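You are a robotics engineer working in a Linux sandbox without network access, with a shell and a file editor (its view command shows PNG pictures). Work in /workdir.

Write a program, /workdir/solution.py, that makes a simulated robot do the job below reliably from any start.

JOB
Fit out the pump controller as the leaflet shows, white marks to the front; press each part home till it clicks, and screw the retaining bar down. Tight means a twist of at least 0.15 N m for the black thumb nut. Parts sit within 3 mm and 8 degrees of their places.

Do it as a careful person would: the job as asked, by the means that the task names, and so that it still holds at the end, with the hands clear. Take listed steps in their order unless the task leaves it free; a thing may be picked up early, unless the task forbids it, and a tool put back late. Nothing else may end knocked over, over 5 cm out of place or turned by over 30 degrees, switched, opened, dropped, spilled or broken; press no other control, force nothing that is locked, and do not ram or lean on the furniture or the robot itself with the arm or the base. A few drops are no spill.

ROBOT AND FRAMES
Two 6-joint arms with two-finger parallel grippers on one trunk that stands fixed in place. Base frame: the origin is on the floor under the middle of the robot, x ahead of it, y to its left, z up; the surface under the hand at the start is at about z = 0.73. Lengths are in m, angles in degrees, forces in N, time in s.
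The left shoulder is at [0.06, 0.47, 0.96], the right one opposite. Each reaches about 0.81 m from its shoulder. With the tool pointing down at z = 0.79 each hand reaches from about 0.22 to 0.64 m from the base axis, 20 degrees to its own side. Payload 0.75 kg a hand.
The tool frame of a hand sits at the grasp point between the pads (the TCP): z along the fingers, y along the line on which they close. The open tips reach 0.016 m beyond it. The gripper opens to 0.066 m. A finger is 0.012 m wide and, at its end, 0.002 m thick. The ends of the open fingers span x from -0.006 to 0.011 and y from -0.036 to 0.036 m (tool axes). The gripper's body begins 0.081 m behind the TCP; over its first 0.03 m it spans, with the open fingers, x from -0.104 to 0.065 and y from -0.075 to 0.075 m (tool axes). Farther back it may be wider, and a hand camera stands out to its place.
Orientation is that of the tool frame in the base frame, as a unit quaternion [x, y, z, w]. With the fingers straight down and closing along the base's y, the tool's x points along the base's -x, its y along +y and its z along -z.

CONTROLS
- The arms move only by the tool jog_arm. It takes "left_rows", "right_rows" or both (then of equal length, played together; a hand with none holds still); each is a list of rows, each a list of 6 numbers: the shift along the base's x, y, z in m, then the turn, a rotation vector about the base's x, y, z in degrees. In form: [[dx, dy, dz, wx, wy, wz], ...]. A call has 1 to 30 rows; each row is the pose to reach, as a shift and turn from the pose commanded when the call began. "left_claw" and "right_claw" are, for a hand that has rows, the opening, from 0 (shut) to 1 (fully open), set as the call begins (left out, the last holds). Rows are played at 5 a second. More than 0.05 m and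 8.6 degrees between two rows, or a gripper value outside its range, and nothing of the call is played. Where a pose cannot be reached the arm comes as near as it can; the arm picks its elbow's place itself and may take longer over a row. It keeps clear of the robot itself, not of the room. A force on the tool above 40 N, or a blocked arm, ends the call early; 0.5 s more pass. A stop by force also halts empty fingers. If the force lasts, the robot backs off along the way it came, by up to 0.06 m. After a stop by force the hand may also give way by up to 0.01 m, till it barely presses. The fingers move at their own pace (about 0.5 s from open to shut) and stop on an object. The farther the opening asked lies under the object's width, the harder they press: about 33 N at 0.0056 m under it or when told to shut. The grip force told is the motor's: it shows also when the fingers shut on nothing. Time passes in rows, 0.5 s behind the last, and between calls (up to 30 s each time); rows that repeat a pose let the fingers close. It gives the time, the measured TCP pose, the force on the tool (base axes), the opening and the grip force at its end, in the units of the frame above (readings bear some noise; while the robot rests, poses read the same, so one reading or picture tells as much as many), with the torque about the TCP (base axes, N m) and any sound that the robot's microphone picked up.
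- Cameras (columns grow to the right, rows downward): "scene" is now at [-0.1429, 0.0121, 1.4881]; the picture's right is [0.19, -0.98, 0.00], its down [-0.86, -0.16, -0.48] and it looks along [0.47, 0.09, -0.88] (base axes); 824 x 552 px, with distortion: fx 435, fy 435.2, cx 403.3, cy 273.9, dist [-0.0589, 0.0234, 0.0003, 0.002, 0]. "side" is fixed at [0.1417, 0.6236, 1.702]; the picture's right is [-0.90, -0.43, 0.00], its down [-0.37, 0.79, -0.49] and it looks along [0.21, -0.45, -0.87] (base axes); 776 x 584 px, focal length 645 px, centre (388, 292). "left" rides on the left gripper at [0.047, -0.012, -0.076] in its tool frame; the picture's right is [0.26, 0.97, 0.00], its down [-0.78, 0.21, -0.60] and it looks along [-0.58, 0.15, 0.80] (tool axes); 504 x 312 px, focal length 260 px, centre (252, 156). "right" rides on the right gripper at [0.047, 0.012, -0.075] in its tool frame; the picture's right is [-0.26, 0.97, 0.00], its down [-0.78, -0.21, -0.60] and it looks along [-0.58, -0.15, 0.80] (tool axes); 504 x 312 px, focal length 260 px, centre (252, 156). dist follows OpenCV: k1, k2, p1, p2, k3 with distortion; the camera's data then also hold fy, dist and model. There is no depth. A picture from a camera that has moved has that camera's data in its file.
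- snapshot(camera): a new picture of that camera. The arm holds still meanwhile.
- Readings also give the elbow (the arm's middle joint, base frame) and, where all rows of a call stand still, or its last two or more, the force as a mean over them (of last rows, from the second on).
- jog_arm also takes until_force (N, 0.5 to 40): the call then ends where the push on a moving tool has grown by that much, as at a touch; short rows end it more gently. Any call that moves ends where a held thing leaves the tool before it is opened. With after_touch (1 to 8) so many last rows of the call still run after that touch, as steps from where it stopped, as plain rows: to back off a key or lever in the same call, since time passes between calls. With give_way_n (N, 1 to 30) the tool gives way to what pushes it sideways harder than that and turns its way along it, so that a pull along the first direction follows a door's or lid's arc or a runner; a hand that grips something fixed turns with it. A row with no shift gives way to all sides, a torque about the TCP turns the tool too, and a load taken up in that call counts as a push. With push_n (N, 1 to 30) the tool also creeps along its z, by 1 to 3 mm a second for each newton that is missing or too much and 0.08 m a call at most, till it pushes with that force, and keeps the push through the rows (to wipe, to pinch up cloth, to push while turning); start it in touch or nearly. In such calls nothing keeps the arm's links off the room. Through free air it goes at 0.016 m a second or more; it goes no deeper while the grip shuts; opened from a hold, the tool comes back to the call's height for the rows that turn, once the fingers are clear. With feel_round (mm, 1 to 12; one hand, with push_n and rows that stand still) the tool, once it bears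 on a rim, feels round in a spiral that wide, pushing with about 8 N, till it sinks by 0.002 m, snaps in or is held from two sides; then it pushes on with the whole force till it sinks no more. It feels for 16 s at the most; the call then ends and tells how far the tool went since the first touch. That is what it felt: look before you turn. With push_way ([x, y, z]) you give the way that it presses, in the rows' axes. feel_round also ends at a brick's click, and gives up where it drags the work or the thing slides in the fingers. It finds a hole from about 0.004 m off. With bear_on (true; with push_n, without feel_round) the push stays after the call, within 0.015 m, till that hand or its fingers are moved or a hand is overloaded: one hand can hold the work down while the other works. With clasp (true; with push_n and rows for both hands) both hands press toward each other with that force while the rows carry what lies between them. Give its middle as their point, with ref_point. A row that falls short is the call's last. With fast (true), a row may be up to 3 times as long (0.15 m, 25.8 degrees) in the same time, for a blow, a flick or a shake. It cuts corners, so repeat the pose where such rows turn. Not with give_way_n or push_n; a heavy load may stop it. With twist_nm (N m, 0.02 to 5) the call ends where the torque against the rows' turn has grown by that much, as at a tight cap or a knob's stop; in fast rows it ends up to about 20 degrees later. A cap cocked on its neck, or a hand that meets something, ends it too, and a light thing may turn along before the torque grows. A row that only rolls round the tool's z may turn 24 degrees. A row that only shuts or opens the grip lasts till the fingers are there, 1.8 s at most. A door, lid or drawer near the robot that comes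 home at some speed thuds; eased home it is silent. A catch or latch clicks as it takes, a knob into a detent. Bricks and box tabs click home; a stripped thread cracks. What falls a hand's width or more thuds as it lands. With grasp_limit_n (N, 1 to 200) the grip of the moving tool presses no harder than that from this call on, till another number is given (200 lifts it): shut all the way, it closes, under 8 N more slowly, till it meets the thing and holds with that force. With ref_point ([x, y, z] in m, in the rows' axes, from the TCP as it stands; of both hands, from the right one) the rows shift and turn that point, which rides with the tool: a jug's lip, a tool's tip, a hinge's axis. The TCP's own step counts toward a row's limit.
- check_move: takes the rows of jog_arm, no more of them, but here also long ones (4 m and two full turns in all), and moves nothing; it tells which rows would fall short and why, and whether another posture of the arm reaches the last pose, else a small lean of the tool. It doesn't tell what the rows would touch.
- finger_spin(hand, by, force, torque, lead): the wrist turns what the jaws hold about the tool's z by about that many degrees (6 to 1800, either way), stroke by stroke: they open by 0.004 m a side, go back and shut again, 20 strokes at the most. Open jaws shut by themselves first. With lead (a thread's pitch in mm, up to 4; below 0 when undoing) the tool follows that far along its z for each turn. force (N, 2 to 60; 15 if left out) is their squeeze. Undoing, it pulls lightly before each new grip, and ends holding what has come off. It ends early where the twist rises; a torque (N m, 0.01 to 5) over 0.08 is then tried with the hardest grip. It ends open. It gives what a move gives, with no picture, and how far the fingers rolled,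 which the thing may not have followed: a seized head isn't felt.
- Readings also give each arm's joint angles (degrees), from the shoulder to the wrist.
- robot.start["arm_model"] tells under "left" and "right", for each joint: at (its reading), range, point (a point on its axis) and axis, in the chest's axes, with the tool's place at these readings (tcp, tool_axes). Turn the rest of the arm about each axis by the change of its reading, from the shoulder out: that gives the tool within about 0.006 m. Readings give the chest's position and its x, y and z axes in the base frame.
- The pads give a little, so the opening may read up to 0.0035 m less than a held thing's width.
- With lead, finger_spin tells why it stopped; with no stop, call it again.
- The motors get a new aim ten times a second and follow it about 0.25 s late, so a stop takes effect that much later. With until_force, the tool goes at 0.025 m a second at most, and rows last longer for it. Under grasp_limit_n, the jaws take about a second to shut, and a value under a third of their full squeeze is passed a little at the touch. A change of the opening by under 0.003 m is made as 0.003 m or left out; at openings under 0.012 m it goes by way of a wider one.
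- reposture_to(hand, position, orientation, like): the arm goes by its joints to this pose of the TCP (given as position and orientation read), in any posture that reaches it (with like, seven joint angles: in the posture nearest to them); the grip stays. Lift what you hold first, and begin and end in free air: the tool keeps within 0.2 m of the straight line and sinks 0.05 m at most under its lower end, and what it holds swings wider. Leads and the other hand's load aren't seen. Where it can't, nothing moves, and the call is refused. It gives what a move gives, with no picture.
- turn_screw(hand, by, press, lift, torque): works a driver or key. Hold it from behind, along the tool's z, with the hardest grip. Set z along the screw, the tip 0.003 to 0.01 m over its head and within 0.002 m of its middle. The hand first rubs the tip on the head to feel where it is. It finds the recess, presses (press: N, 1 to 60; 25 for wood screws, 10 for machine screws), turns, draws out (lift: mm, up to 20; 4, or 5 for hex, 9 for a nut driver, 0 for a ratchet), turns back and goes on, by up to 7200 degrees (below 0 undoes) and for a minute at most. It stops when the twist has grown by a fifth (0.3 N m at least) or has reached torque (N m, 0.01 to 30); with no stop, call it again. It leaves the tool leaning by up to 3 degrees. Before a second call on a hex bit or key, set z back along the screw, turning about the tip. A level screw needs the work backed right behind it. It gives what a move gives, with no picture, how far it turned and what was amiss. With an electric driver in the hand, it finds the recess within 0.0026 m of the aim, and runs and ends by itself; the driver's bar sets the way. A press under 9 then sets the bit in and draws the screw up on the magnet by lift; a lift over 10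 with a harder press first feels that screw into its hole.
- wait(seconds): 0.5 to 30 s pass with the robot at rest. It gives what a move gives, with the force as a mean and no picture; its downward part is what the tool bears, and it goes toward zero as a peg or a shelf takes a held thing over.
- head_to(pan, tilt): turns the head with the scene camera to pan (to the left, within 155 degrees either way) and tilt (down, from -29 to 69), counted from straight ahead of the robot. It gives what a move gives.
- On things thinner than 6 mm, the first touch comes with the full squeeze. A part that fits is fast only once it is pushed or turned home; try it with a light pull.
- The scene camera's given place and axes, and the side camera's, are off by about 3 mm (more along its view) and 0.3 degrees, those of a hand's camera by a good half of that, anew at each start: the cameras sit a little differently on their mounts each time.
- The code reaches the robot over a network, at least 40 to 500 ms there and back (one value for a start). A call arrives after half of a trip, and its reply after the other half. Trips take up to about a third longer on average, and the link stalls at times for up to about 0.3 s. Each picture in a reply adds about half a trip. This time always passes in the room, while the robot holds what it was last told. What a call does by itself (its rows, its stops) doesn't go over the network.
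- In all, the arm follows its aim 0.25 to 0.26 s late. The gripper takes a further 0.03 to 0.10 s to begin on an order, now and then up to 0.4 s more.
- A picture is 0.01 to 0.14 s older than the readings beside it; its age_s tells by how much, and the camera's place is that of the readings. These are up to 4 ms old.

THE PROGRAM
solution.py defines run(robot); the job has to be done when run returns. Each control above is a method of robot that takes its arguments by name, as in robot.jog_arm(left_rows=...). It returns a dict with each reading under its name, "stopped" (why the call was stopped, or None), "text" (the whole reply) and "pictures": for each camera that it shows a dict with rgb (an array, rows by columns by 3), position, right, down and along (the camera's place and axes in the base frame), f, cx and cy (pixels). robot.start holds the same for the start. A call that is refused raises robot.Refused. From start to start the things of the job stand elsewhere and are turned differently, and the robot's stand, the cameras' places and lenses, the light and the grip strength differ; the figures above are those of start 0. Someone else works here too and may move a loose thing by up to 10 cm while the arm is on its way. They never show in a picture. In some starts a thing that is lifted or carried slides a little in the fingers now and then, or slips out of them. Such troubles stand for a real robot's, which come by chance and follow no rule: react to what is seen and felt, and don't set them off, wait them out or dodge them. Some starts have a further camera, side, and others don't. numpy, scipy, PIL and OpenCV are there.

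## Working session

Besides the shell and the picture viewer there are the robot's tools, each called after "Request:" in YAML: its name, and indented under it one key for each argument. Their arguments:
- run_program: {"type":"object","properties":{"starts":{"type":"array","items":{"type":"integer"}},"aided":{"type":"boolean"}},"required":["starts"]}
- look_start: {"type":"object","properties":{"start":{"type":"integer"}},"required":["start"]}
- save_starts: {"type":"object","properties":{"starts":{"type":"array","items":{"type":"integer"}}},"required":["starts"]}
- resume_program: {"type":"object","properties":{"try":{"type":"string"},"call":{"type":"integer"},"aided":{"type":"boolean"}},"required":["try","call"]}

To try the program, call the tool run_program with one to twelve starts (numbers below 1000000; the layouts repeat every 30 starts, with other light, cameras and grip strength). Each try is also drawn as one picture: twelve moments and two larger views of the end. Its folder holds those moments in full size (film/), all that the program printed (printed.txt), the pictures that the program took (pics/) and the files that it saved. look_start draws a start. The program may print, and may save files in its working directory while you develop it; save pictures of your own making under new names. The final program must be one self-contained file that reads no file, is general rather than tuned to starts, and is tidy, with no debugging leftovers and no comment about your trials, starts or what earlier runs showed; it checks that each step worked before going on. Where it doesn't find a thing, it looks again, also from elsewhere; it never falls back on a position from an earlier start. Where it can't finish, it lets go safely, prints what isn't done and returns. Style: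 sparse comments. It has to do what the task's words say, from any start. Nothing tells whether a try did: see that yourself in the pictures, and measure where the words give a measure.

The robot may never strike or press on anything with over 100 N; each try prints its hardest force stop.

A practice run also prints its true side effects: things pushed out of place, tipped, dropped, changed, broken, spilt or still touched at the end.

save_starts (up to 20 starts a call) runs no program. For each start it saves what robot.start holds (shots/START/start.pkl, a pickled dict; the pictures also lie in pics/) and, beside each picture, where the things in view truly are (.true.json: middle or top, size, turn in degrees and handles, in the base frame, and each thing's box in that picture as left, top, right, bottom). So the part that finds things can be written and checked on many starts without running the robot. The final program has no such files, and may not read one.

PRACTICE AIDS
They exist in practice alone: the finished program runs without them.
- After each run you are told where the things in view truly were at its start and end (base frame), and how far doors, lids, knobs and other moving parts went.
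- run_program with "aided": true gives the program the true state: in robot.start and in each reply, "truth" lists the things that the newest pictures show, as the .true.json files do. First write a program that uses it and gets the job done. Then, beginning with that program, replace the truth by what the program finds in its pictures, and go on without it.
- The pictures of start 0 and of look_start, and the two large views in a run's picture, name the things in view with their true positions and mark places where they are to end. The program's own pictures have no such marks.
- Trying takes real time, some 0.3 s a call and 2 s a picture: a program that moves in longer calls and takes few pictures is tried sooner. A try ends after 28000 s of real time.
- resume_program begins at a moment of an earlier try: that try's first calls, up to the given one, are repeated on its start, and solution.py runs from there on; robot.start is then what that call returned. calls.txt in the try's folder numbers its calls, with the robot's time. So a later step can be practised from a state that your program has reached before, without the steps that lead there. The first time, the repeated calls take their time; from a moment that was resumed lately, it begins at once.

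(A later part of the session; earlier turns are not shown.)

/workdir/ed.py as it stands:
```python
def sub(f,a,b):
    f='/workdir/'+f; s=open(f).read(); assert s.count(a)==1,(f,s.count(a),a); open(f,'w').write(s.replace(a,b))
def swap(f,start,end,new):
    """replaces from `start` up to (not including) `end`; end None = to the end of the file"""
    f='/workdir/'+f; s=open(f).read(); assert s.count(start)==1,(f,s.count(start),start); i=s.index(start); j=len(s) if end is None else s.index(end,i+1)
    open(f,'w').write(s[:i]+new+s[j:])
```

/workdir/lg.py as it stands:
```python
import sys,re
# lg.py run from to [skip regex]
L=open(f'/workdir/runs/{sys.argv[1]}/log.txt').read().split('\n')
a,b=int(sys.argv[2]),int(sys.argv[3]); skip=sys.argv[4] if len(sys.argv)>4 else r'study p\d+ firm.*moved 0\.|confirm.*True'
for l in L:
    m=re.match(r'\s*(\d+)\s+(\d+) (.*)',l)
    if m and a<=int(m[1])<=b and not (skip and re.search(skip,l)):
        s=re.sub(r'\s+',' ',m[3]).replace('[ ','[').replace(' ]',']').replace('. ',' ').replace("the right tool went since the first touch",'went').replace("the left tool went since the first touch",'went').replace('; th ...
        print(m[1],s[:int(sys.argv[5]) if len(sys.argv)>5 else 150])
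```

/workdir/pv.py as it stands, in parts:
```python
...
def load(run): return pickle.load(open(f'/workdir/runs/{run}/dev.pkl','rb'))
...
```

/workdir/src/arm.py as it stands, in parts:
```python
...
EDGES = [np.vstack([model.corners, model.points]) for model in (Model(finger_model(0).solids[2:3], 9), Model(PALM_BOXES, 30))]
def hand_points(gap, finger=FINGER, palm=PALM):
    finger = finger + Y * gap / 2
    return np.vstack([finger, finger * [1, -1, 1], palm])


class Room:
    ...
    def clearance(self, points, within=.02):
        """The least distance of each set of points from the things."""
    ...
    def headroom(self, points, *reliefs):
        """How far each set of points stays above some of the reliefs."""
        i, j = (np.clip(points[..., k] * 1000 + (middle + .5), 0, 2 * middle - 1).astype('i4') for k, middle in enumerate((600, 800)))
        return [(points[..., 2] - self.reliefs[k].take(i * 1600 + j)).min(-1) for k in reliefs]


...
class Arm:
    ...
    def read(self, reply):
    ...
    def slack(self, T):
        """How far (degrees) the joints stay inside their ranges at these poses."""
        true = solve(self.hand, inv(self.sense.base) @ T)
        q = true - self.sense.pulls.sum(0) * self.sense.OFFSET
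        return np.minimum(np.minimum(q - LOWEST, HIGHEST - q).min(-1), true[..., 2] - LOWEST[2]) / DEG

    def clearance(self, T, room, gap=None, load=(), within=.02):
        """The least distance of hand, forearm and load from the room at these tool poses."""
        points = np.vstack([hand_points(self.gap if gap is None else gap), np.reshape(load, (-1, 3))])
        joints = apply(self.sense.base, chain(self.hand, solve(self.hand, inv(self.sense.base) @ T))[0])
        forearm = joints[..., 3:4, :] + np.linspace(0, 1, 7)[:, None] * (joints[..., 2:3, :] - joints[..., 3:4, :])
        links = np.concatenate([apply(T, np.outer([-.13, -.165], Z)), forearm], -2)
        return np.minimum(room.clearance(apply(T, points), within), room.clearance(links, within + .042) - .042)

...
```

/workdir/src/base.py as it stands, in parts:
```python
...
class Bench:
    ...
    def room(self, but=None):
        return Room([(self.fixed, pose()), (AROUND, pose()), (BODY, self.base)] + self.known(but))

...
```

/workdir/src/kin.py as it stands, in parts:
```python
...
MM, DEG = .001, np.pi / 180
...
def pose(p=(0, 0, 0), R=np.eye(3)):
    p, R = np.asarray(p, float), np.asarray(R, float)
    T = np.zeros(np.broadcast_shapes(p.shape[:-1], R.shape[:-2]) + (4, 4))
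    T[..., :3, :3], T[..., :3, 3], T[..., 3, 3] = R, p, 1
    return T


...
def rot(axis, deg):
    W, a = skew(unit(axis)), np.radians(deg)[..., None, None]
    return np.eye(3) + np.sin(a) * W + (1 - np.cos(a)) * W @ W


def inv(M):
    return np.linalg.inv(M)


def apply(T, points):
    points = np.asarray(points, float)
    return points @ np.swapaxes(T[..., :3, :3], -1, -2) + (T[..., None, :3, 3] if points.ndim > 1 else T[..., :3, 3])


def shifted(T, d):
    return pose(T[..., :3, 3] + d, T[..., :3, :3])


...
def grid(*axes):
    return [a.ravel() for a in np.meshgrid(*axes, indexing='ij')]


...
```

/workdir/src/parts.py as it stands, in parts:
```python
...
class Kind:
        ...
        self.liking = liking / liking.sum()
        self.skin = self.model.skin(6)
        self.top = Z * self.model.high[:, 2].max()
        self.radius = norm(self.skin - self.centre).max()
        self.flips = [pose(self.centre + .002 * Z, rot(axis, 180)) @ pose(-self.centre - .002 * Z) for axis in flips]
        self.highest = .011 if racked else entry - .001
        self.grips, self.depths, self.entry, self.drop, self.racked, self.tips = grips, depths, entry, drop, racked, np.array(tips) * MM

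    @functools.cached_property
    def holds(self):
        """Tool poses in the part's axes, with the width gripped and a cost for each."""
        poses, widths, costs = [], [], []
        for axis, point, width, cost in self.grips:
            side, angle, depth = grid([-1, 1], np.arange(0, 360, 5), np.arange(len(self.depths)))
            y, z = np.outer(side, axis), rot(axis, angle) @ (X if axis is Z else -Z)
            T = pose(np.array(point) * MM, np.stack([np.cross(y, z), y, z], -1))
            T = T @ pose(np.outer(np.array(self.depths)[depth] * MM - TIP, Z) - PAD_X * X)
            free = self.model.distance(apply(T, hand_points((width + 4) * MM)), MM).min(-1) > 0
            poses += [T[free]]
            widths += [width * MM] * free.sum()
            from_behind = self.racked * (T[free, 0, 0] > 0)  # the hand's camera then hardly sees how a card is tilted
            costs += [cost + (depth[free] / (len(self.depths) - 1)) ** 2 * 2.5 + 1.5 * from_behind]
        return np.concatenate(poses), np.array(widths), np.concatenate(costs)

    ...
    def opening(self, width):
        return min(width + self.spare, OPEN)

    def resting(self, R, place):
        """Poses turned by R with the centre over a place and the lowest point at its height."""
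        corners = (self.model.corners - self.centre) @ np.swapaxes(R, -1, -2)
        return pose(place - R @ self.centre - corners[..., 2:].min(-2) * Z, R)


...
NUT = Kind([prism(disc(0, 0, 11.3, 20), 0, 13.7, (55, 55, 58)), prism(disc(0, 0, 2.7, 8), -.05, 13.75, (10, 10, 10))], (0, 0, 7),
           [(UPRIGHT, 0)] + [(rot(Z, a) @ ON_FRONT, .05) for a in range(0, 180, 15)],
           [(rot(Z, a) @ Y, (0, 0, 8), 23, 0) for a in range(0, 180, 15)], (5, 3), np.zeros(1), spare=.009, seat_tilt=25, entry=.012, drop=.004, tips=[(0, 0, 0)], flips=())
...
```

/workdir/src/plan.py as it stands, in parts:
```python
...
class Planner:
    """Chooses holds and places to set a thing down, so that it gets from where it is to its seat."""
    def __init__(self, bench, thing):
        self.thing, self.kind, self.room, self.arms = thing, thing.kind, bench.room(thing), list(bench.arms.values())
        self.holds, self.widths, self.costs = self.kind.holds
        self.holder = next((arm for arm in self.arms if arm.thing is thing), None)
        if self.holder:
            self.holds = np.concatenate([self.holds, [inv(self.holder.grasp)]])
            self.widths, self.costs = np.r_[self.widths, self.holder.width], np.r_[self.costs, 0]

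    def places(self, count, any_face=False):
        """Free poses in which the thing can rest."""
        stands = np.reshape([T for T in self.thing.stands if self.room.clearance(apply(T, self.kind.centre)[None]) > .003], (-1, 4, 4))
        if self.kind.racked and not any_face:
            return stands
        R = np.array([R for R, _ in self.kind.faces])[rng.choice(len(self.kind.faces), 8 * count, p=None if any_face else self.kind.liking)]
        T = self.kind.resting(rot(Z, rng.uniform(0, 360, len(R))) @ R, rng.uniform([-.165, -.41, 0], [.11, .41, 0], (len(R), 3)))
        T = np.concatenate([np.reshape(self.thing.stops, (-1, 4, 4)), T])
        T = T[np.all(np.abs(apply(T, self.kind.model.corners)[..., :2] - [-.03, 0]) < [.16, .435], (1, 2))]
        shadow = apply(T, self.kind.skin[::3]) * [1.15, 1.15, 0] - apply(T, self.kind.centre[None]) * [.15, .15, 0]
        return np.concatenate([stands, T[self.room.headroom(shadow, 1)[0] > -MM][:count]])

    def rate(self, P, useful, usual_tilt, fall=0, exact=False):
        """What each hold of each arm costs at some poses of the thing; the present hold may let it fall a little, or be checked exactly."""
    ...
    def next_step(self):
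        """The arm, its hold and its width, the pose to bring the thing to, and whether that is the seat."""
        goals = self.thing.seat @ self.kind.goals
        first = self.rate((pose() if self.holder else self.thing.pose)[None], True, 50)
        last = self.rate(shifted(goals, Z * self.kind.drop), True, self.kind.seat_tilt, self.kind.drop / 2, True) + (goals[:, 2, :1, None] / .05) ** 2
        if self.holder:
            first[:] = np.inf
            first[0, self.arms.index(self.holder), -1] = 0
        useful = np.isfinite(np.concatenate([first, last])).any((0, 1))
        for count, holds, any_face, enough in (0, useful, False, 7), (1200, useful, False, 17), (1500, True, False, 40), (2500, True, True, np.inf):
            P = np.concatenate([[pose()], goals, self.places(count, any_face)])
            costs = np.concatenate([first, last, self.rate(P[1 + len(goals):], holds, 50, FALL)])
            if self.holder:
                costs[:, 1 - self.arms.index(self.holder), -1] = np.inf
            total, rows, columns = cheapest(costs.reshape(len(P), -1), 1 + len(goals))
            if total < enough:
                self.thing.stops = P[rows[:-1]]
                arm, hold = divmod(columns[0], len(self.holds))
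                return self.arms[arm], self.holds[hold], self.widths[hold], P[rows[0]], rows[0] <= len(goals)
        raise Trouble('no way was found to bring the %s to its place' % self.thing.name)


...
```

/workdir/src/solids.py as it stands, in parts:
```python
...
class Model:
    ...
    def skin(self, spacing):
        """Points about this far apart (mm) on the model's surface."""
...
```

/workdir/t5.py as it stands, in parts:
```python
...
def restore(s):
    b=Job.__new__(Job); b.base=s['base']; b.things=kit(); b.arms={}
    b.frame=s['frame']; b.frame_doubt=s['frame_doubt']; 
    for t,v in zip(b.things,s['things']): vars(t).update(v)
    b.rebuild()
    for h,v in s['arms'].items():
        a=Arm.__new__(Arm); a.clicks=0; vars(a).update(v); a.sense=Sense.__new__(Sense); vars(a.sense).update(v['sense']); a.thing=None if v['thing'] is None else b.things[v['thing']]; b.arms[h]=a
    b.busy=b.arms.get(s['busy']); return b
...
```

```bash
cd /workdir && export OMP_NUM_THREADS=1 && cat pv.py devlib.py | head -60; cat > t24.py <<'E'
from t5 import *
R=load('050_start76')
print(len(R['extra']))
for e in R['extra'][:1]+R['extra'][-1:]:
    b=restore(e[1]); th=b.things[e[2]]; print(e[0],th.name,np.round(th.pose,3),th.centre,th.rough)
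    for t in b.things: 
        if t.pose is not None: print(t.name,np.round(t.centre/MM),t.done)
    P=Planner(b,th)
    first=P.rate(th.pose[None],True,50); print('first',np.isfinite(first).sum((0,2)))
    goals=th.seat@th.kind.goals
    last=P.rate(goals,True,th.kind.seat_tilt,0,True); print('last',np.isfinite(last).sum((0,2)))
E
python t24.py; python lg.py 050_start76 0 140 2>&1 | grep -i relay | cut -c1-200
```

```text
from devlib import *
# pv.py run cols scale [cropmm] idx...   (idx like 5 or 3-9)
def load(run): return pickle.load(open(f'/workdir/runs/{run}/dev.pkl','rb'))
def getpic(d):
    d=dict(d); d['rgb']=cv2.imdecode(d['rgb'],1)[...,::-1].copy(); p=Picture(d); p.place,p.spread,p.cast=d['place'],d['spread'],d['cast']; p.fixed=Model(BOARD.solids+solids_at(FRAME,d['frame']))
    if d['mount'] is not None: p.hidden=p.cover(finger_model(d['gap']),inv(d['mount']),4)
    return p
if __name__=='__main__':
    K=kit(); ims=[]; cols,sc,crop=int(sys.argv[1]),float(sys.argv[2]),int(sys.argv[3])
    for a in sys.argv[4:]:
        if 'start' in a: R=load(a); name=a; continue
        r=[int(x) for x in a.split('-')]
        for k in range(r[0],min(r[-1]+1,len(R['pics']))):
            d=R['pics'][k]; p=getpic(d); shown={i:T for i,T in d['show']}
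            others=[(K[i].kind.model,T) for i,T in enumerate(d['poses']) if T is not None and i not in shown]
            L=[seen_from(p.place,[(K[i].kind.model,T),(p.fixed,pose())]+others) for i,T in shown.items()][-1:]
            if sc>0: L.append(seen_from(p.place,[(p.fixed,pose())]+others+[(K[i].kind.model,T) for i,T in shown.items()]))
            c=None
            if crop and shown:
                i,T=d['show'][-1]; c=(np.clip(p.pixels(apply(inv(p.place)@T,K[i].kind.centre)),0,p.size),crop)
            ims.append(overlay(p,L,sc=abs(sc),flip=d['cam']!='scene',crop=c,tag=f'{name[4:]} p{k} n{d["n"]}'+d['tag']))
    sheet(ims,cols)
import pickle,sys,time,os
MODS=open('/workdir/src/ORDER').read().split()
for f in MODS: exec(compile(open(f'/workdir/src/{f}.py').read(),f'/workdir/src/{f}.py','exec'))
def overlay(pic,things_list,sc=2,flip=True,tag='',crop=None):
    im=cv2.resize(np.ascontiguousarray(pic.rgb[...,::-1]),None,fx=sc,fy=sc,interpolation=cv2.INTER_CUBIC)
    for k,things in enumerate(things_list):
        o=Outline(pic,things,most=4000)
        for p,c in zip(o.px,o.crease):
            u=np.rint((p+.5)*sc-.5).astype(int); im[u[1]:u[1]+1+(sc>2.5),u[0]:u[0]+1+(sc>2.5)]=[(255,0,255),(0,0,255),(255,255,0)][k%3] if not c else (0,255,255)
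    if crop is not None:
        c,w=crop; im=cv2.getRectSubPix(im,(w,w),tuple(float(v) for v in np.rint((np.array(c)+.5)*sc)-.5))
    if flip: im=im[::-1,::-1].copy()
    cv2.putText(im,tag,(4,14),0,0.45,(0,255,255),1)
    return im
def sheet(ims,cols,out='/workdir/v/a.png'):
    h=max(i.shape[0] for i in ims); w=max(i.shape[1] for i in ims)
    ims=[cv2.copyMakeBorder(i,0,h-i.shape[0],0,w-i.shape[1],0) for i in ims]
    while len(ims)%cols: ims.append(np.zeros_like(ims[0]))
    cv2.imwrite(out,np.vstack([np.hstack(ims[k:k+cols]) for k in range(0,len(ims),cols)]))
np.set_printoptions(suppress=True,linewidth=200,precision=3)
5
plan rear relay [[ 0.     0.869 -0.494  0.014]
 [-0.001  0.494  0.869 -0.323]
 [ 1.     0.     0.     0.011]
 [ 0.     0.     0.     1.   ]] [ 0.006 -0.31   0.011] False
green plug [-55. -75.  42.] True
grey plug [ -55. -135.   42.] True
rear relay [   6. -310.   11.] False
front relay [-133. -310.   11.] False
supply module [ -29. -461.   16.] False
red card [ 24. 265.  58.] False
yellow card [ 24. 400.  58.] False
blue card [ 26. 310.  58.] False
black card [ 24. 220.  58.] False
orange card [ 24. 355.  58.] False
retaining bar [-104.  311.   16.] False
left thumb nut [ -50. -222.    7.] False
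right thumb nut [-149.  -76.    7.] False
first [0 0]
last [ 67 154]
plan rear relay [[-0.001  0.87  -0.493  0.014]
 [-0.006  0.493  0.87  -0.323]
 [ 1.     0.004  0.005  0.011]
 [ 0.     0.     0.     1.   ]] [ 0.006 -0.31   0.011] False
green plug [-55. -76.  42.] True
grey plug [ -55. -136.   42.] True
rear relay [   6. -310.   11.] False
front relay [-133. -310.   11.] False
supply module [ -29. -461.   16.] False
red card [ 24. 265.  58.] False
yellow card [ 24. 400.  58.] False
blue card [ 26. 310.  58.] False
black card [ 24. 220.  58.] False
orange card [ 24. 355.  58.] False
retaining bar [-104.  311.   16.] False
left thumb nut [ -50. -222.    7.] False
right thumb nut [-149.  -76.    7.] False
first [0 0]
last [ 67 154]
118 BACK OFF no way was found to bring the rear relay to its place
124 BACK OFF no way was found to bring the rear relay to its place
129 BACK OFF no way was found to bring the rear relay to its place
134 BACK OFF no way was found to bring the rear relay to its place
138 FAILED no way was found to bring the rear relay to its place
```

```bash
cd /workdir && export OMP_NUM_THREADS=1 && cat src/place.py; cat > t24.py <<'E'
from t5 import *
R=load('050_start76')
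e=R['extra'][0]
b=restore(e[1]); th=b.things[e[2]]
P=Planner(b,th); self=P; Pp=th.pose[None]
tilt = np.arccos(np.clip(-Pp[:, 2, :3] @ self.holds[:, :3, 2].T, -1, 1)) / DEG
for width in np.unique(self.widths):
    some = np.argwhere((tilt < 62) & (self.widths == width))
    if not len(some): continue
    points = hand_points(self.kind.opening(width), *EDGES).astype('f4')
    T = Pp[some[:, 0]] @ self.holds[some[:, 1]]
    near, wide = self.room.headroom(apply(T.astype('f4'), points), 0, 1)
    hr=self.room.headroom(apply(T, np.outer([-.14, -.2], Z)), 2)[0]
    ex=self.room.clearance(apply(T,hand_points(self.kind.opening(width))))
    sl=b.arms['right'].slack(T)
    k=np.argsort(-near)[:8]
    print(width,len(some),'near',near[k]/MM,'exact',ex[k]/MM,'hr',hr[k],'slack',sl[k],'tilt',tilt[0,some[k,1]])
    k=np.argsort(-ex)[:8]
    print(width,len(some),'near',near[k]/MM,'exact',ex[k]/MM,'hr',hr[k],'slack',sl[k],'tilt',tilt[0,some[k,1]])
for k,d in enumerate(R['pics']):
    if any(i==2 for i,T in d['show']): print(k,d['n'],d['tag'])
E
python t24.py
```

```text
BLUE, GREEN, METAL, BLACK, WOOD, WHITE = (105, 145, 180), (60, 115, 70), (200, 205, 205), (45, 43, 45), (215, 170, 120), (235, 235, 235)
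TABLE = (195, 200, 190)
CARDS = {'red': (190, 50, 55), 'yellow': (210, 190, 55), 'blue': (45, 78, 170), 'black': (55, 57, 61), 'orange': (210, 115, 50)}
PLUGS = {'green': (85, 185, 110), 'grey': (160, 160, 168)}
SLOT_Y = dict(zip(CARDS, (128, 96, 64, 32, 0)))
RACK_Y = (220, 265, 310, 355, 400)
POSTS = [(38, 156), (38, -28)]
PCB, RIM, POST_TOP, STUD_TOP = 24.2, 34, 115, 135


def keyed(x, y, half, front, back):
    return [(x - half, y - front), (x + half, y - back), (x + half, y + back), (x - half, y + front)]


def socket(x, y, half, front, back, colour):
    outer = oblong(x - half - 3.7, x + half + 3.7, y - back - 3.7, y + back + 3.7)
    return ring(outer, keyed(x, y, half, front, back), PCB, RIM, colour) + [prism(outer, PCB, PCB + 1.5, colour, weight=0)]


def board_solids():
    """The table and the kit board with its rack and cradles, from the frame's middle on the board's top; x is away from the front."""
    S = [box(-195, 135, -440, 440, -2, 0, BLUE, weight=.5), box(-195, 135, -440, 440, -10, -2, (90, 80, 70), weight=0),
         box(-230, 520, -640, 640, -40, -10, TABLE, weight=0)]
    S += [box(-29.6, 80, y + 1.7 * b, y + 8.7 * b, 0, 19.9, BLACK) for y in RACK_Y for b in (-1, 1)]
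    S += [box(-129.8, -80.2, y - 3.9, y + 3.9, 0, 11.8, WOOD) for y in (250, 370)]
    S += [box(-22.9, -7.1, y - 3.6, y + 3.6, 0, 8.6, WOOD) for y in (-218.8, -251.6, -289.3, -322)]
    S += [box(50.4, 70.2, y - 3.6, y + 3.6, 0, 8.6, WOOD) for y in (-220.8, -249.6)]
    S += [box(x - 3.6, x + 3.6, -315, -295.4, 0, 8.6, WOOD) for x in (46.1, 74.8)]
    S += [box(27, 74.4, y - 3.6, y + 3.6, 0, 8.6, WOOD) for y in (-369.6, -401.8)]
    return S + [box(-190.2, -178.2, 265.5, 415.5, -.5, .1, (205, 205, 200), weight=.3), prism(disc(120, -425, 4.7, 8), 0, 2, METAL, weight=0)]


def frame_solids():
    S = [box(-79.8, 79.8, -169.6, 169.6, 6, 21.8, METAL), box(-74.8, 74.8, -164.6, 164.6, 21.8, PCB, GREEN)]
    for name, y in SLOT_Y.items():
        S += [box(-40.6, 24.7, y - 4.9, y + 4.9, PCB, RIM, BLACK), box(-36.5, 20.5, y - 1.9, y + 1.9, 33, 34.1, (220, 170, 70), weight=.5),
              box(-72.4, -59.7, y - 8.5, y + 8.5, 24, PCB + .15, CARDS[name])]
        for a, b in (1, 1), (1, -1), (-1, 1), (-1, -1):
            flare = [(x * a, y + v * b, z) for x in (45.5, 51.5) for v, z in ((1.2, 86), (6.1, 86), (4, 94.3), (6.1, 94.3))]
            S += [box(45.5 * a, 51 * a, y + 1.2 * b, y + 6.1 * b, 34, 86, (190, 190, 175), weight=.3), Solid(flare, (220, 220, 205), weight=.4)]
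    S += [box(50.8 * a, 54.7 * a, -31.6, 159.9, PCB, 87.7, (85, 112, 98)) for a in (-1, 1)]
    for x, y in POSTS:
        S += [prism(disc(x, y, 5.75, 6), PCB, POST_TOP, (150, 120, 20)), prism(disc(x, y, 2.5, 6), POST_TOP, STUD_TOP, METAL, weight=.5)]
    S += socket(-55, -75, 4.35, 9.3, 12.4, PLUGS['green']) + socket(-55, -135, 4.35, 9.3, 12.4, PLUGS['grey'])
    return S + socket(0, -142, 6.35, 7.3, 10.3, BLACK) + socket(52.2, -142, 6.35, 7.3, 10.3, BLACK) + socket(28.1, -80, 20.4, 9.3, 12.3, BLACK)


def solids_at(model, T, trust=1.):
    return [Solid(apply(T, s.corners * MM) / MM, s.colour, s.weight * trust) for s in model.solids]


BOARD, FRAME = Model(board_solids()), Model(frame_solids())
FIXED, GROUND = Model(BOARD.solids + FRAME.solids), Model(BOARD.solids[:3] + FRAME.solids[:2])
0.028 150 near [-0.301 -0.417 -0.458 -0.561 -0.596 -0.684 -0.714 -0.787] exact [-0.768 -0.72  -0.435 -0.4   -0.415 -0.541 -0.71  -0.846] hr [0.116 0.119 0.124 0.127 0.13  0.133 0.136 0.138] slack [22.373 23.737 24.646 25.89  26.712 27.823 28.549 29.516] tilt [39.972 34.972 34.972 29.972 29.972 24.972 24.972 19.972]
0.028 150 near [-0.561 -0.596 -0.458 -0.684 -0.714 -0.417 -0.301 -0.787] exact [-0.4   -0.415 -0.435 -0.541 -0.71  -0.72  -0.768 -0.846] hr [0.127 0.13  0.124 0.133 0.136 0.119 0.116 0.138] slack [25.89  26.712 24.646 27.823 28.549 23.737 22.373 29.516] tilt [29.972 29.972 34.972 24.972 24.972 34.972 39.972 19.972]
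0.043000000000000003 150 near [-0.24  -0.285 -0.402 -0.442 -0.545 -0.58  -0.668 -0.698] exact [-0.979 -0.827 -0.8   -0.638 -0.618 -0.399 -0.524 -0.693] hr [0.116 0.121 0.124 0.129 0.132 0.136 0.138 0.142] slack [ 3.094 -6.269  8.176 -6.393 12.723 -6.411 16.879 -6.338] tilt [39.987 39.987 34.987 34.987 29.987 29.987 24.987 24.987]
0.043000000000000003 150 near [-0.58  -0.668 -0.545 -0.442 -0.698 -0.402 -0.285 -0.771] exact [-0.399 -0.524 -0.618 -0.638 -0.693 -0.8   -0.827 -0.83 ] hr [0.136 0.138 0.132 0.129 0.142 0.124 0.121 0.144] slack [-6.411 16.879 12.723 -6.393 -6.338  8.176 -6.269 20.713] tilt [29.987 24.987 29.987 34.987 24.987 34.987 39.987 19.987]
4 13  conf
38 123  conf
40 128  conf
42 133  conf
44 138  conf
```

```bash
cd /workdir && export OMP_NUM_THREADS=1 && python pv.py 2 2 0 050_start76 4 38
```

```text
(no output)
```

View /workdir/v/a.png

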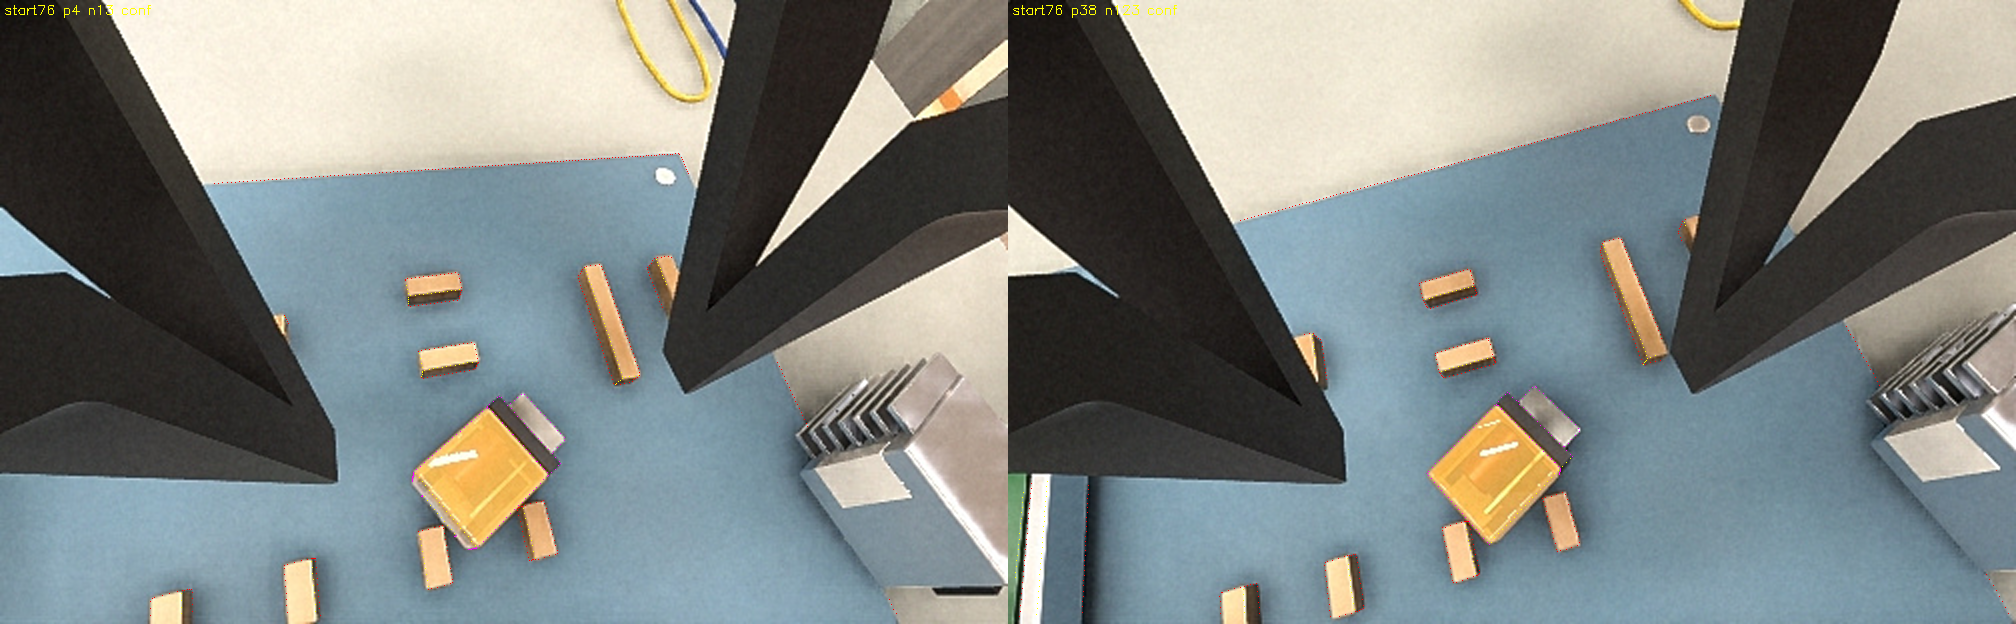

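```bash
cd /workdir && export OMP_NUM_THREADS=1 && cat > t25.py <<'E'
from t5 import *
R=load('050_start76')
e=R['extra'][0]
b=restore(e[1])
r2=np.random.default_rng(1)
def sample(th,n,room):
    kind=th.kind
    Rr=np.array([R for R,_ in kind.faces])[r2.choice(len(kind.faces),n,p=np.array([5 if k==0 else 1 for k in range(len(kind.faces))])/(4+len(kind.faces)))]
    T=kind.resting(rot(Z,r2.uniform(0,360,n))@Rr,r2.uniform([-.175,-.42,0],[.12,-.05,0],(n,3)))
    T=shifted(T,Z*.0003)
    return T[room.clearance(apply(T,kind.model.skin(2.5)))>0]
for t in b.things:
    if not t.done: t.pose=None
for i in (0,2,4,11):
    th=b.things[i]; th.done=False; P=Planner(b,th)
    T=sample(th,1500,P.room); t0=time.time()
    c=P.rate(T,True,50).min((1,2)); bad=~np.isfinite(c)
    print(th.name,len(P.holds),len(T),'none %.3f'%bad.mean(),'cost>8 %.3f'%(c>8).mean(),time.time()-t0)
    print(np.c_[np.round(apply(T[bad],th.kind.centre)/MM),T[bad][:,2,:3].round(1)][:14])
E
python t25.py
```

```text
green plug 1296 911 none 0.008 cost>8 0.010 1.3840200901031494
[[ 100.  -94.    8.    1.    0.    0.]
 [  94.  -96.   16.    0.    1.    0.]
 [  97.  -60.    8.    1.    0.    0.]
 [ 102.  -96.    8.    1.    0.    0.]
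 [  93. -126.   16.    0.    1.    0.]
 [  98.  -51.    8.    1.    0.    0.]
 [ 100.  -67.    8.    1.    0.    0.]]
rear relay 1296 870 none 0.003 cost>8 0.005 1.3876535892486572
[[  58. -187.   14.    0.   -1.    0.]
 [ 104.  -65.   11.    1.    0.    0.]
 [ 104.  -91.   11.    1.    0.    0.]]
supply module 3128 606 none 0.000 cost>8 0.000 3.0126535892486572
[]
left thumb nut 3456 1042 none 0.022 cost>8 0.023 5.016663551330566
[[ 105.  -81.   12.    1.    0.    0.]
 [  90.  -95.   12.    1.    0.    0.]
 [  12. -183.   12.    1.    0.    0.]
 [  23. -184.   12.    1.    0.    0.]
 [  64. -203.   12.    1.    0.    0.]
 [  94.  -55.   12.    1.    0.    0.]
 [  31. -386.   12.    1.    0.    0.]
 [  99.  -88.   12.    1.    0.    0.]
 [ 100.  -92.   12.    1.    0.    0.]
 [  90. -170.   12.    1.    0.    0.]
 [  94. -131.   12.    1.    0.    0.]
 [  93.  -83.   12.    1.    0.    0.]
 [ -94. -129.   12.    1.    0.    0.]
 [  96. -152.   12.    1.    0.    0.]]
```

```bash
cd /workdir && export OMP_NUM_THREADS=1 && grep -n "holds\|opening" src/*.py && cat ed.py && cat > t26.py <<'E'
exec(open('t25.py').read().split('for i in (0,2')[0])
b0=restore(e[1])
for i in (0,2,11):
    th=b.things[i]; th.done=False; P=Planner(b,th); kind=th.kind
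    T=sample(th,5000,P.room)
    if i==2: T=np.concatenate([[b0.things[2].pose],T])
    c=P.rate(T,True,50).min((1,2)); bad=~np.isfinite(c); T=T[bad]
    print(th.name,len(c),bad.sum(),bad[0])
    d0,s0=kind.depths,kind.spare
    for more,spare in (1,s0),(2,s0),(3,s0),(0,.006),(2,.006),(3,.006):
        kind.depths=tuple(d0)+tuple(d0[-1]+(d0[-1]-d0[-2])*(k+1) for k in range(more)); kind.spare=spare; del kind.holds
        P=Planner(b,th); c=P.rate(T,True,50).min((1,2)); print('  ',more,spare,(~np.isfinite(c)).sum(),c[0])
    print(np.round(apply(T[~np.isfinite(c)],kind.centre)/MM).astype(int).tolist()[:30])
E
python t26.py
```

```text
src/arm.py:280:        """Feels round for an opening under the held thing."""
src/fit.py:22:        """Takes a thing, regripping it as needed, and holds it over its seat; gives the arm."""
src/fit.py:44:        """The tool's pose that holds the thing this high over its seat."""
src/main.py:37:            self.release(arm, thing, thing.kind.opening(arm.width), .03)
src/main.py:69:        costs = planner.rate(places, np.arange(len(planner.holds)) == len(planner.holds) - 1, 50, FALL)[:, planner.arms.index(arm), -1]
src/nuts.py:52:        options = [(arm, hold, self.stroke(arm, nut, hold, 0), cost) for hold, _, cost in zip(*NUT.holds) for arm in self.arms.values()
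src/parts.py:25:    def holds(self):
src/parts.py:54:    def opening(self, width):
src/plan.py:7:    """Chooses holds and places to set a thing down, so that it gets from where it is to its seat."""
src/plan.py:11:        self.holds, self.widths, self.costs = self.kind.holds
src/plan.py:14:            self.holds = np.concatenate([self.holds, [inv(self.holder.grasp)]])
src/plan.py:31:        costs = np.full((len(P), 2, len(self.holds)), np.inf, 'f4')
src/plan.py:32:        tilt = np.arccos(np.clip(-P[:, 2, :3] @ self.holds[:, :3, 2].T, -1, 1)) / DEG
src/plan.py:35:            points = hand_points(self.kind.opening(width), *EDGES).astype('f4')
src/plan.py:37:                T = P[some[:, 0]] @ self.holds[some[:, 1]]
src/plan.py:39:                present = some[:, 1] == len(self.kind.holds[0])
src/plan.py:64:        for count, holds, any_face, enough in (0, useful, False, 7), (1200, useful, False, 17), (1500, True, False, 40), (2500, True, True, np.inf):
src/plan.py:66:            costs = np.concatenate([first, last, self.rate(P[1 + len(goals):], holds, 50, FALL)])
src/plan.py:72:                arm, hold = divmod(columns[0], len(self.holds))
src/plan.py:73:                return self.arms[arm], self.holds[hold], self.widths[hold], P[rows[0]], rows[0] <= len(goals)
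src/work.py:16:        planned, gap = thing.pose, thing.kind.opening(width)
src/work.py:100:            return self.let_go(arm, thing, thing.kind.opening(arm.width))
src/work.py:108:        headroom = self.room().headroom(apply(T, hand_points(arm.thing.kind.opening(arm.width), *EDGES)), 0)[0]
def sub(f,a,b):
    f='/workdir/'+f; s=open(f).read(); assert s.count(a)==1,(f,s.count(a),a); open(f,'w').write(s.replace(a,b))
def swap(f,start,end,new):
    """replaces from `start` up to (not including) `end`; end None = to the end of the file"""
    f='/workdir/'+f; s=open(f).read(); assert s.count(start)==1,(f,s.count(start),start); i=s.index(start); j=len(s) if end is None else s.index(end,i+1)
    open(f,'w').write(s[:i]+new+s[j:])
green plug 3126 44 False
   1 0.011 36 inf
   2 0.011 27 inf
   3 0.011 15 3.064012
   0 0.006 29 inf
   2 0.006 22 11.107944
   3 0.006 13 3.0477598
[[105, -93, 8], [97, -110, 8], [119, -51, 8], [92, -101, 8], [101, -141, 8], [101, -125, 8], [97, -134, 8], [101, -86, 8], [91, -67, 11], [-90, -126, 16], [100, -108, 8], [102, -108, 8], [97, -93, 16]]
rear relay 2843 28 True
   1 0.011 13 3.4544675
   2 0.011 7 2.223189
   3 0.011 3 1.7731892
   0 0.006 19 inf
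   2 0.006 4 2.144893
   3 0.006 1 1.6948929
[[100, -103, 11]]
left thumb nut 3366 76 False
   1 0.009 60 inf
   2 0.009 45 inf
   3 0.009 24 5.019727
   0 0.006 64 5.628432
   2 0.006 28 4.1901603
   3 0.006 17 3.947105
[[97, -79, 12], [93, -94, 12], [92, -132, 12], [-97, -94, 12], [-94, -139, 12], [-97, -67, 12], [-93, -91, 12], [92, -144, 12], [-94, -161, 12], [-94, -67, 12], [93, -104, 7], [91, -170, 12], [94, -69, 12], [93, -75, 12], [-92, -149, 12], [-95, -61, 12], [92, -80, 12]]
```

```bash
cd /workdir && export OMP_NUM_THREADS=1 && python - <<'E'
from ed import *
sub('src/parts.py','''    @functools.cached_property
    def holds(self):
        """Tool poses in the part's axes, with the width gripped and a cost for each."""
        poses, widths, costs = [], [], []
        for axis, point, width, cost in self.grips:
            side, angle, depth = grid([-1, 1], np.arange(0, 360, 5), np.arange(len(self.depths)))
''','''    @functools.lru_cache(None)
    def holds(self, shallower=0):
        """Tool poses in the part's axes, with the width gripped and a cost for each; also some steps shallower than usual if asked."""
        poses, widths, costs = [], [], []
        depths = np.r_[self.depths, self.depths[-1] + np.diff(self.depths)[-1] * np.arange(1, shallower + 1)]
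        for axis, point, width, cost in self.grips:
            side, angle, depth = grid([-1, 1], np.arange(0, 360, 5), np.arange(len(depths)))
''')
sub('src/parts.py','np.array(self.depths)[depth] * MM','depths[depth] * MM')
sub('src/nuts.py','zip(*NUT.holds)','zip(*NUT.holds())')
swap('src/plan.py','        self.holds, self.widths, self.costs = self.kind.holds\n','    def places(','''        self.holder = next((arm for arm in self.arms if arm.thing is thing), None)
        if self.holder:
            present = [inv(self.holder.grasp)], [self.holder.width], [0]
            self.holds, self.widths, self.costs = map(np.concatenate, zip(self.kind.holds(), present))
            self.first = np.full((1, 2, len(self.holds)), np.inf, 'f4')
            self.first[0, self.arms.index(self.holder), -1] = 0
            return
        for shallower in 0, 2, 3:
            self.holds, self.widths, self.costs = self.kind.holds(shallower)
            self.first = self.rate(thing.pose[None], True, 50)
            if np.isfinite(self.first).any():
                break

''')
sub('src/plan.py','present = some[:, 1] == len(self.kind.holds[0])','present = (some[:, 1] == len(self.holds) - 1) & bool(self.holder)')
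sub('src/plan.py','''        first = self.rate((pose() if self.holder else self.thing.pose)[None], True, 50)
''','')
sub('src/plan.py','''        if self.holder:
            first[:] = np.inf
            first[0, self.arms.index(self.holder), -1] = 0
        useful = np.isfinite(np.concatenate([first, last])).any((0, 1))
''','''        useful = np.isfinite(np.concatenate([self.first, last])).any((0, 1))
''')
sub('src/plan.py','np.concatenate([first, last, self.rate','np.concatenate([self.first, last, self.rate')
E
sed -n 1,30p src/plan.py
cat > t24.py <<'E'
from t5 import *
R=load('050_start76')
e=R['extra'][0]
b=restore(e[1]); th=b.things[e[2]]; t0=time.time()
P=Planner(b,th); print(len(P.holds))
arm,hold,w,T,seat=P.next_step(); print(arm.hand,w,seat,np.round(T,3),np.round(th.pose@hold,3),time.time()-t0)
E
python t24.py
python lg.py 050_start78 0 2000 2>&1 | grep -E "frame|## point done|stopped" | awk '{print}' | cut -c1-100 | awk 'BEGIN{l=""} {print}' > /tmp/f78.txt; wc -l /tmp/f78.txt; grep -n "point done" /tmp/f78.txt
```

```text
BACK_OFF, FALL, REGRASP = .045, .006, 5


class Planner:
    """Chooses holds and places to set a thing down, so that it gets from where it is to its seat."""

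    def __init__(self, bench, thing):
        self.thing, self.kind, self.room, self.arms = thing, thing.kind, bench.room(thing), list(bench.arms.values())
        self.holder = next((arm for arm in self.arms if arm.thing is thing), None)
        if self.holder:
            present = [inv(self.holder.grasp)], [self.holder.width], [0]
            self.holds, self.widths, self.costs = map(np.concatenate, zip(self.kind.holds(), present))
            self.first = np.full((1, 2, len(self.holds)), np.inf, 'f4')
            self.first[0, self.arms.index(self.holder), -1] = 0
            return
        for shallower in 0, 2, 3:
            self.holds, self.widths, self.costs = self.kind.holds(shallower)
            self.first = self.rate(thing.pose[None], True, 50)
            if np.isfinite(self.first).any():
                break

    def places(self, count, any_face=False):
        """Free poses in which the thing can rest."""
        stands = np.reshape([T for T in self.thing.stands if self.room.clearance(apply(T, self.kind.centre)[None]) > .003], (-1, 4, 4))
        if self.kind.racked and not any_face:
            return stands
        R = np.array([R for R, _ in self.kind.faces])[rng.choice(len(self.kind.faces), 8 * count, p=None if any_face else self.kind.liking)]
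        T = self.kind.resting(rot(Z, rng.uniform(0, 360, len(R))) @ R, rng.uniform([-.165, -.41, 0], [.11, .41, 0], (len(R), 3)))
2160
right 0.028 False [[ 0.437  0.9    0.    -0.112]
 [-0.9    0.437  0.    -0.24 ]
 [ 0.     0.     1.     0.008]
 [ 0.     0.     0.     1.   ]] [[-0.349  0.869  0.349  0.001]
 [ 0.615  0.494 -0.614 -0.301]
 [-0.707  0.    -0.707  0.024]
 [ 0.     0.     0.     1.   ]] 7.403510570526123
78 /tmp/f78.txt
3:81 ## point done green plug
6:147 ## point done grey plug
9:195 ## point done rear relay
28:378 ## point done front relay
31:431 ## point done supply module
34:460 ## point done red card
36:494 ## point done yellow card
40:544 ## point done blue card
43:586 ## point done black card
46:612 ## point done orange card
48:645 ## point done retaining bar
63:761 ## point done left thumb nut
78:870 ## point done right thumb nut
```

```bash
cd /workdir && cat /tmp/f78.txt | head -50; python lg.py 050_start78 195 380 2>&1 | cut -c1-170 | head -150
```

```text
77  frame 0.47 1485 0.07 [-0.2 0.3 -0.] 0.47
81  frame 0.47 2136 0.59 [0 0.2 -0.] 0.34
81 ## point done green plug
143  frame 0.57 1905 0.16 [-0.2 -0.2 -0.1] 0.53
147  frame 0.57 1884 2.78 [0.1 0.3 -0.1] 0.35
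147 ## point done grey plug
191  frame 0.51 1851 0.04 [0.4 0.1 -0.1] 0.47
195  frame 0.54 2040 0.28 [0.3 0.1 -0.1] 0.36
195 ## point done rear relay
259  frame 0.57 1293 0.30 [0.4 -0 -0.1] 0.55
263  frame 0.56 1554 0.14 [0.3 -0.1 -0.1] 0.41
265 stopped stopped in row 2 (right hand): the held thing left the tool
279  frame 0.55 2139 0.28 [0.5 -0.1 -0.1] 0.54
281  frame 0.55 2751 4.05 [-0.2 0.2 -0.] 0.39
296  frame 0.55 1509 5.54 [-6.4 -2.3 -2.5] 0.73
298  frame 0.58 1599 16.14 [-7.5 -2.7 -2.8] 0.45
317  frame 0.56 1251 0.17 [-8 -2.9 -3.] 0.54
321  frame 0.59 1593 0.46 [-7.9 -2.9 -3.] 0.40
335  frame 0.53 2319 0.09 [-7.9 -3.1 -3.1] 0.52
337  frame 0.54 2781 2.89 [-8.2 -2.8 -3.] 0.34
352  frame 0.46 1902 5.89 [-13.9 -4.3 -5.1] 0.67
354  frame 0.17 1554 7.84 [-13.9 -4.3 -5.1] 0.67
355  frame 0.34 1479 7.59 [-13.9 -4.3 -5.1] 6.04
357  frame 0.57 1380 1.37 [-17.8 -6.2 -6.5] 0.64
360  frame 0.57 1401 0.54 [-17.9 -6.1 -6.5] 0.44
374  frame 0.55 1356 6.20 [-19.4 -6.5 -7.1] 0.50
378  frame 0.54 2091 0.57 [-19.5 -6.4 -7.1] 0.40
378 ## point done front relay
427  frame 0.50 1404 0.06 [-19.6 -6.4 -7.1] 0.55
431  frame 0.56 1509 2.69 [-19.8 -6.2 -7.2] 0.31
431 ## point done supply module
456  frame 0.74 1425 0.62 [-19.6 -6.8 -7.3] 0.49
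460  frame 0.71 1614 0.38 [-19.5 -6.8 -7.2] 0.32
460 ## point done red card
490  frame 0.72 1617 0.07 [-19.7 -6.8 -7.2] 0.41
494 ## point done yellow card
504 stopped stopped in row 6 (left hand): the held thing left the tool
540  frame 0.59 1761 0.32 [-20 -6.7 -7.1] 0.66
544  frame 0.61 1857 0.36 [-19.8 -6.8 -7.1] 0.44
544 ## point done blue card
582  frame 0.63 1650 0.06 [-19.9 -6.7 -7.2] 0.54
586  frame 0.64 1911 0.63 [-19.7 -6.8 -7.2] 0.31
586 ## point done black card
608  frame 0.65 1242 1.46 [-19.6 -7 -7.2] 0.48
612  frame 0.66 1695 0.51 [-19.6 -6.9 -7.2] 0.35
612 ## point done orange card
639  frame 0.74 552 0.37 [-19.7 -6.9 -7.3] 0.30
645 ## point done retaining bar
680 stopped stopped in row 3 (left hand): it sank and bears again, or is held from two sides
680  feel [-0.1 1.9 5.5 -0.5 -0.5 -0.1] [-1.5 1.7 3.] ['went: [-0.0015, 0.003, -0.0068]', 'stopped i
195  frame 0.54 2040 0.28 [0.3 0.1 -0.1] 0.36
195  rise p53 rear relay 2.77 0.61 [0.2 -0.2 2.8 1.1 -0.7 -0.1]
195 ## point done rear relay
195 plan front relay 1500 17.03 R w28 c0.6 0>0(-122,-179 ly) R w28 c0.6 45>45(23,-346 up) R w28 c0.0 0>0(seat)
204 picked True 26.90 33.00
204 plan front relay 1500 15.62 R w28 c0.0 -1>1(-78,-214 ly) R w28 c0.6 45>45(-113,-212 up) R w28 c0.0 0>0(seat)
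206  study p56 LOOSE 0.64 20.28 0.67 moved 4.45 [-1.1 0.1 0.4 -0 1.1 -0.6] gap 26.9 [-81.9 -63.6 10.9 81 -57.1 83.9]
206 plan front relay 1500 15.42 R w28 c0.0 -1>4(-78,-214 ly) R w28 c0.6 45>45(-113,-212 up) R w28 c0.0 0>0(seat)
214 plan front relay 1200 9.50 R w28 c0.0 50>40(-120,-205 up) R w28 c0.0 0>0(seat)
222 picked True 26.90 33.20
222 plan front relay 1200 7.00 R w28 c0.0 -1>40(-120,-205 up) R w28 c0.0 0>0(seat)
230 plan front relay 0 0.92 R w28 c0.0 0>0(seat)
238 picked True 26.90 32.80
238 plan front relay 0 0.54 R w28 c0.0 -1>0(seat)
240 ## point over front relay
251  lined [0.1 -0.4 11.5 0.2 -0 -0.]
253  bear 8 [0.5 -1 7.3 -0 -0.1 -0.1] [0.4 -0.6 9.2] 
254  feel [0.4 -1.1 5.7 -0.2 -0.2 -0.4] [-1.1 -2.3 10.5] ['went: [0.0, 0.0, -0.0017]']
255  bear 18 [0.4 -1.2 5.7 -0.1 0.2 -0.7] [-4.4 -6.6 18.3] 
256  feel [0 -1.5 5.5 -0.7 0.8 -1.4] [-1.4 -5.8 8.4] ['went: [0.0, 0.0001, -0.0003]']
257  bear 18 [0.1 -1.6 5.3 -0.1 0.1 -1.1] [7.5 11.7 19.7] 
258  bear 0 [0.2 -1.4 4.8 0.1 -0.1 -0.9] [1.2 1.1 0.7] 
259  frame 0.57 1293 0.30 [0.4 -0 -0.1] 0.55
259  IN True [0.3 -0.7 5 0.2 -0.2 -0.9]
262 ## point released
263  frame 0.56 1554 0.14 [0.3 -0.1 -0.1] 0.41
263  rise p71 front relay 5.03 0.65 [0.2 -0.3 5 0.8 -0.8 -0.7]
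265 stopped stopped in row 2 (right hand): the held thing left the tool
278 POKED 0
279  frame 0.55 2139 0.28 [0.5 -0.1 -0.1] 0.54
279  rise p73 front relay None 0.29 [-0.1 -0.2 7.1 1.1 -2 0.2]
281  frame 0.55 2751 4.05 [-0.2 0.2 -0.] 0.39
281  rise p74 front relay None 0.18 [-0.4 -0 6.9 -0 -2.2 -0.1]
283  rise p75 front relay None 0.09 [-0 -0 0.1 0.1 -0.2 0.]
285 plan front relay 0 1.06 R w28 c0.0 3>5(seat)
287 picked False 49.90 0.10
287 plan front relay 0 0.99 R w28 c0.0 8>0(seat)
296  frame 0.55 1509 5.54 [-6.4 -2.3 -2.5] 0.73
296  study p79 LOOSE 0.63 21.08 0.69 moved 3.97 [-0.4 0.2 -1.1 0.2 -0.4 -0.6] gap 26.9 [0.7 -0.6 6.4 6.5 -0.5 1.9]
296 picked True 26.90 32.90
296 plan front relay 0 0.50 R w28 c0.0 -1>0(seat)
298  frame 0.58 1599 16.14 [-7.5 -2.7 -2.8] 0.45
298 ## point over front relay
309  lined [-0 0.1 11.6 0.1 0 -0.]
311  bear 8 [0.7 0.7 9 0.2 -0.1 0.1] [-5.8 -8.1 7.3] 
312  feel [-0.2 -0.6 7.7 0.1 0 -0.9] [1.4 1.7 13.2] ['went: [-0.0008, -0.0015, -0.0015]']
313  bear 18 [-0.4 -1.3 6.1 0.2 0.1 0.3] [0.5 1.8 15.1] 
314  feel [-0.4 -1.4 5.5 -0 0.3 0.1] [-2.4 -5.1 10.] ['went: [0.0001, 0.0, -0.0007]']
315  bear 18 [-0.4 -1.6 5.4 -0.1 -0.1 0.1] [2.1 2.7 19.5] 
316  bear 0 [-0.5 -1.4 5.3 -0.2 -0 -0.1] [3.3 3.4 2.] 
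317  frame 0.56 1251 0.17 [-8 -2.9 -3.] 0.54
317  IN True [0.4 -0.4 5.4 -0.2 0.2 0.2]
320 ## point released
321  frame 0.59 1593 0.46 [-7.9 -2.9 -3.] 0.40
321  rise p86 front relay 5.11 0.65 [0.3 -0.1 5.1 0.2 -0.3 0.]
334 POKED 0
335  frame 0.53 2319 0.09 [-7.9 -3.1 -3.1] 0.52
335  rise p88 front relay None 0.22 [-0.1 -0.1 0.5 0.3 -0.3 0.4]
337  frame 0.54 2781 2.89 [-8.2 -2.8 -3.] 0.34
337  rise p89 front relay None 0.26 [0.2 -0 6.2 -0 0.3 0.]
339  rise p90 front relay None 0.24 [0.1 -0 6.2 0 0.4 -0.]
341 plan front relay 0 1.01 R w28 c0.0 2>0(seat)
343 picked False 49.90 0.10
343 plan front relay 0 0.96 R w28 c0.0 12>0(seat)
352  frame 0.46 1902 5.89 [-13.9 -4.3 -5.1] 0.67
352  study p94 LOOSE 0.46 26.49 0.70 moved 6.52 [-0.9 -0.6 -2.6 -1.5 -1.1 0.2] gap 27.0 [1.1 -0.8 6.4 7 1.7 0.9]
352 picked True 27.00 33.00
352 plan front relay 0 0.45 R w28 c0.0 -1>3(seat)
354  frame 0.17 1554 7.84 [-13.9 -4.3 -5.1] 0.67
355  frame 0.34 1479 7.59 [-13.9 -4.3 -5.1] 6.04
355  look p95 False 0.22 1431 16.62
355 ## point over front relay
357  frame 0.57 1380 1.37 [-17.8 -6.2 -6.5] 0.64
360  frame 0.57 1401 0.54 [-17.9 -6.1 -6.5] 0.44
366  look p99 True 0.48 1518 19.75
368  lined [-2.8 -1.7 4.8 -0.5 0.6 -0.1]
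370  bear 8 [-2.6 -1.7 4.2 0 0.2 -0.1] [1.7 2 8.2] 
371  bear 18 [-2.7 -1.7 4.3 0.4 -0.2 0.] [-5.5 -6.1 12.8] 
372  bear 26 [-3 -2.1 1.3 0 0.3 -0.4] [1.9 0.9 19.9] ['heard: snap']
372  pushed 1 [-3 -2.1 1.3 0 0.3 -0.4]
373  bear 0 [-3 -2.1 1.3 -0.2 0.1 -0.3] [-1 -1.3 -0.5] 
374  frame 0.55 1356 6.20 [-19.4 -6.5 -7.1] 0.50
374  IN 1 [-0.4 -1.1 1.4 -0 0.2 0.3]
377 ## point released
378  frame 0.54 2091 0.57 [-19.5 -6.4 -7.1] 0.40
378  rise p101 front relay 0.95 0.67 [0.1 -0.4 0.9 0.9 -0.9 -0.2]
378 ## point done front relay
378 plan supply module 1200 12.97 R w58 c1.0 13>20(-38,-357 ly) R w58 c1.0 60>30(seat)
380  look p102 False 0.55 108 0.40
```

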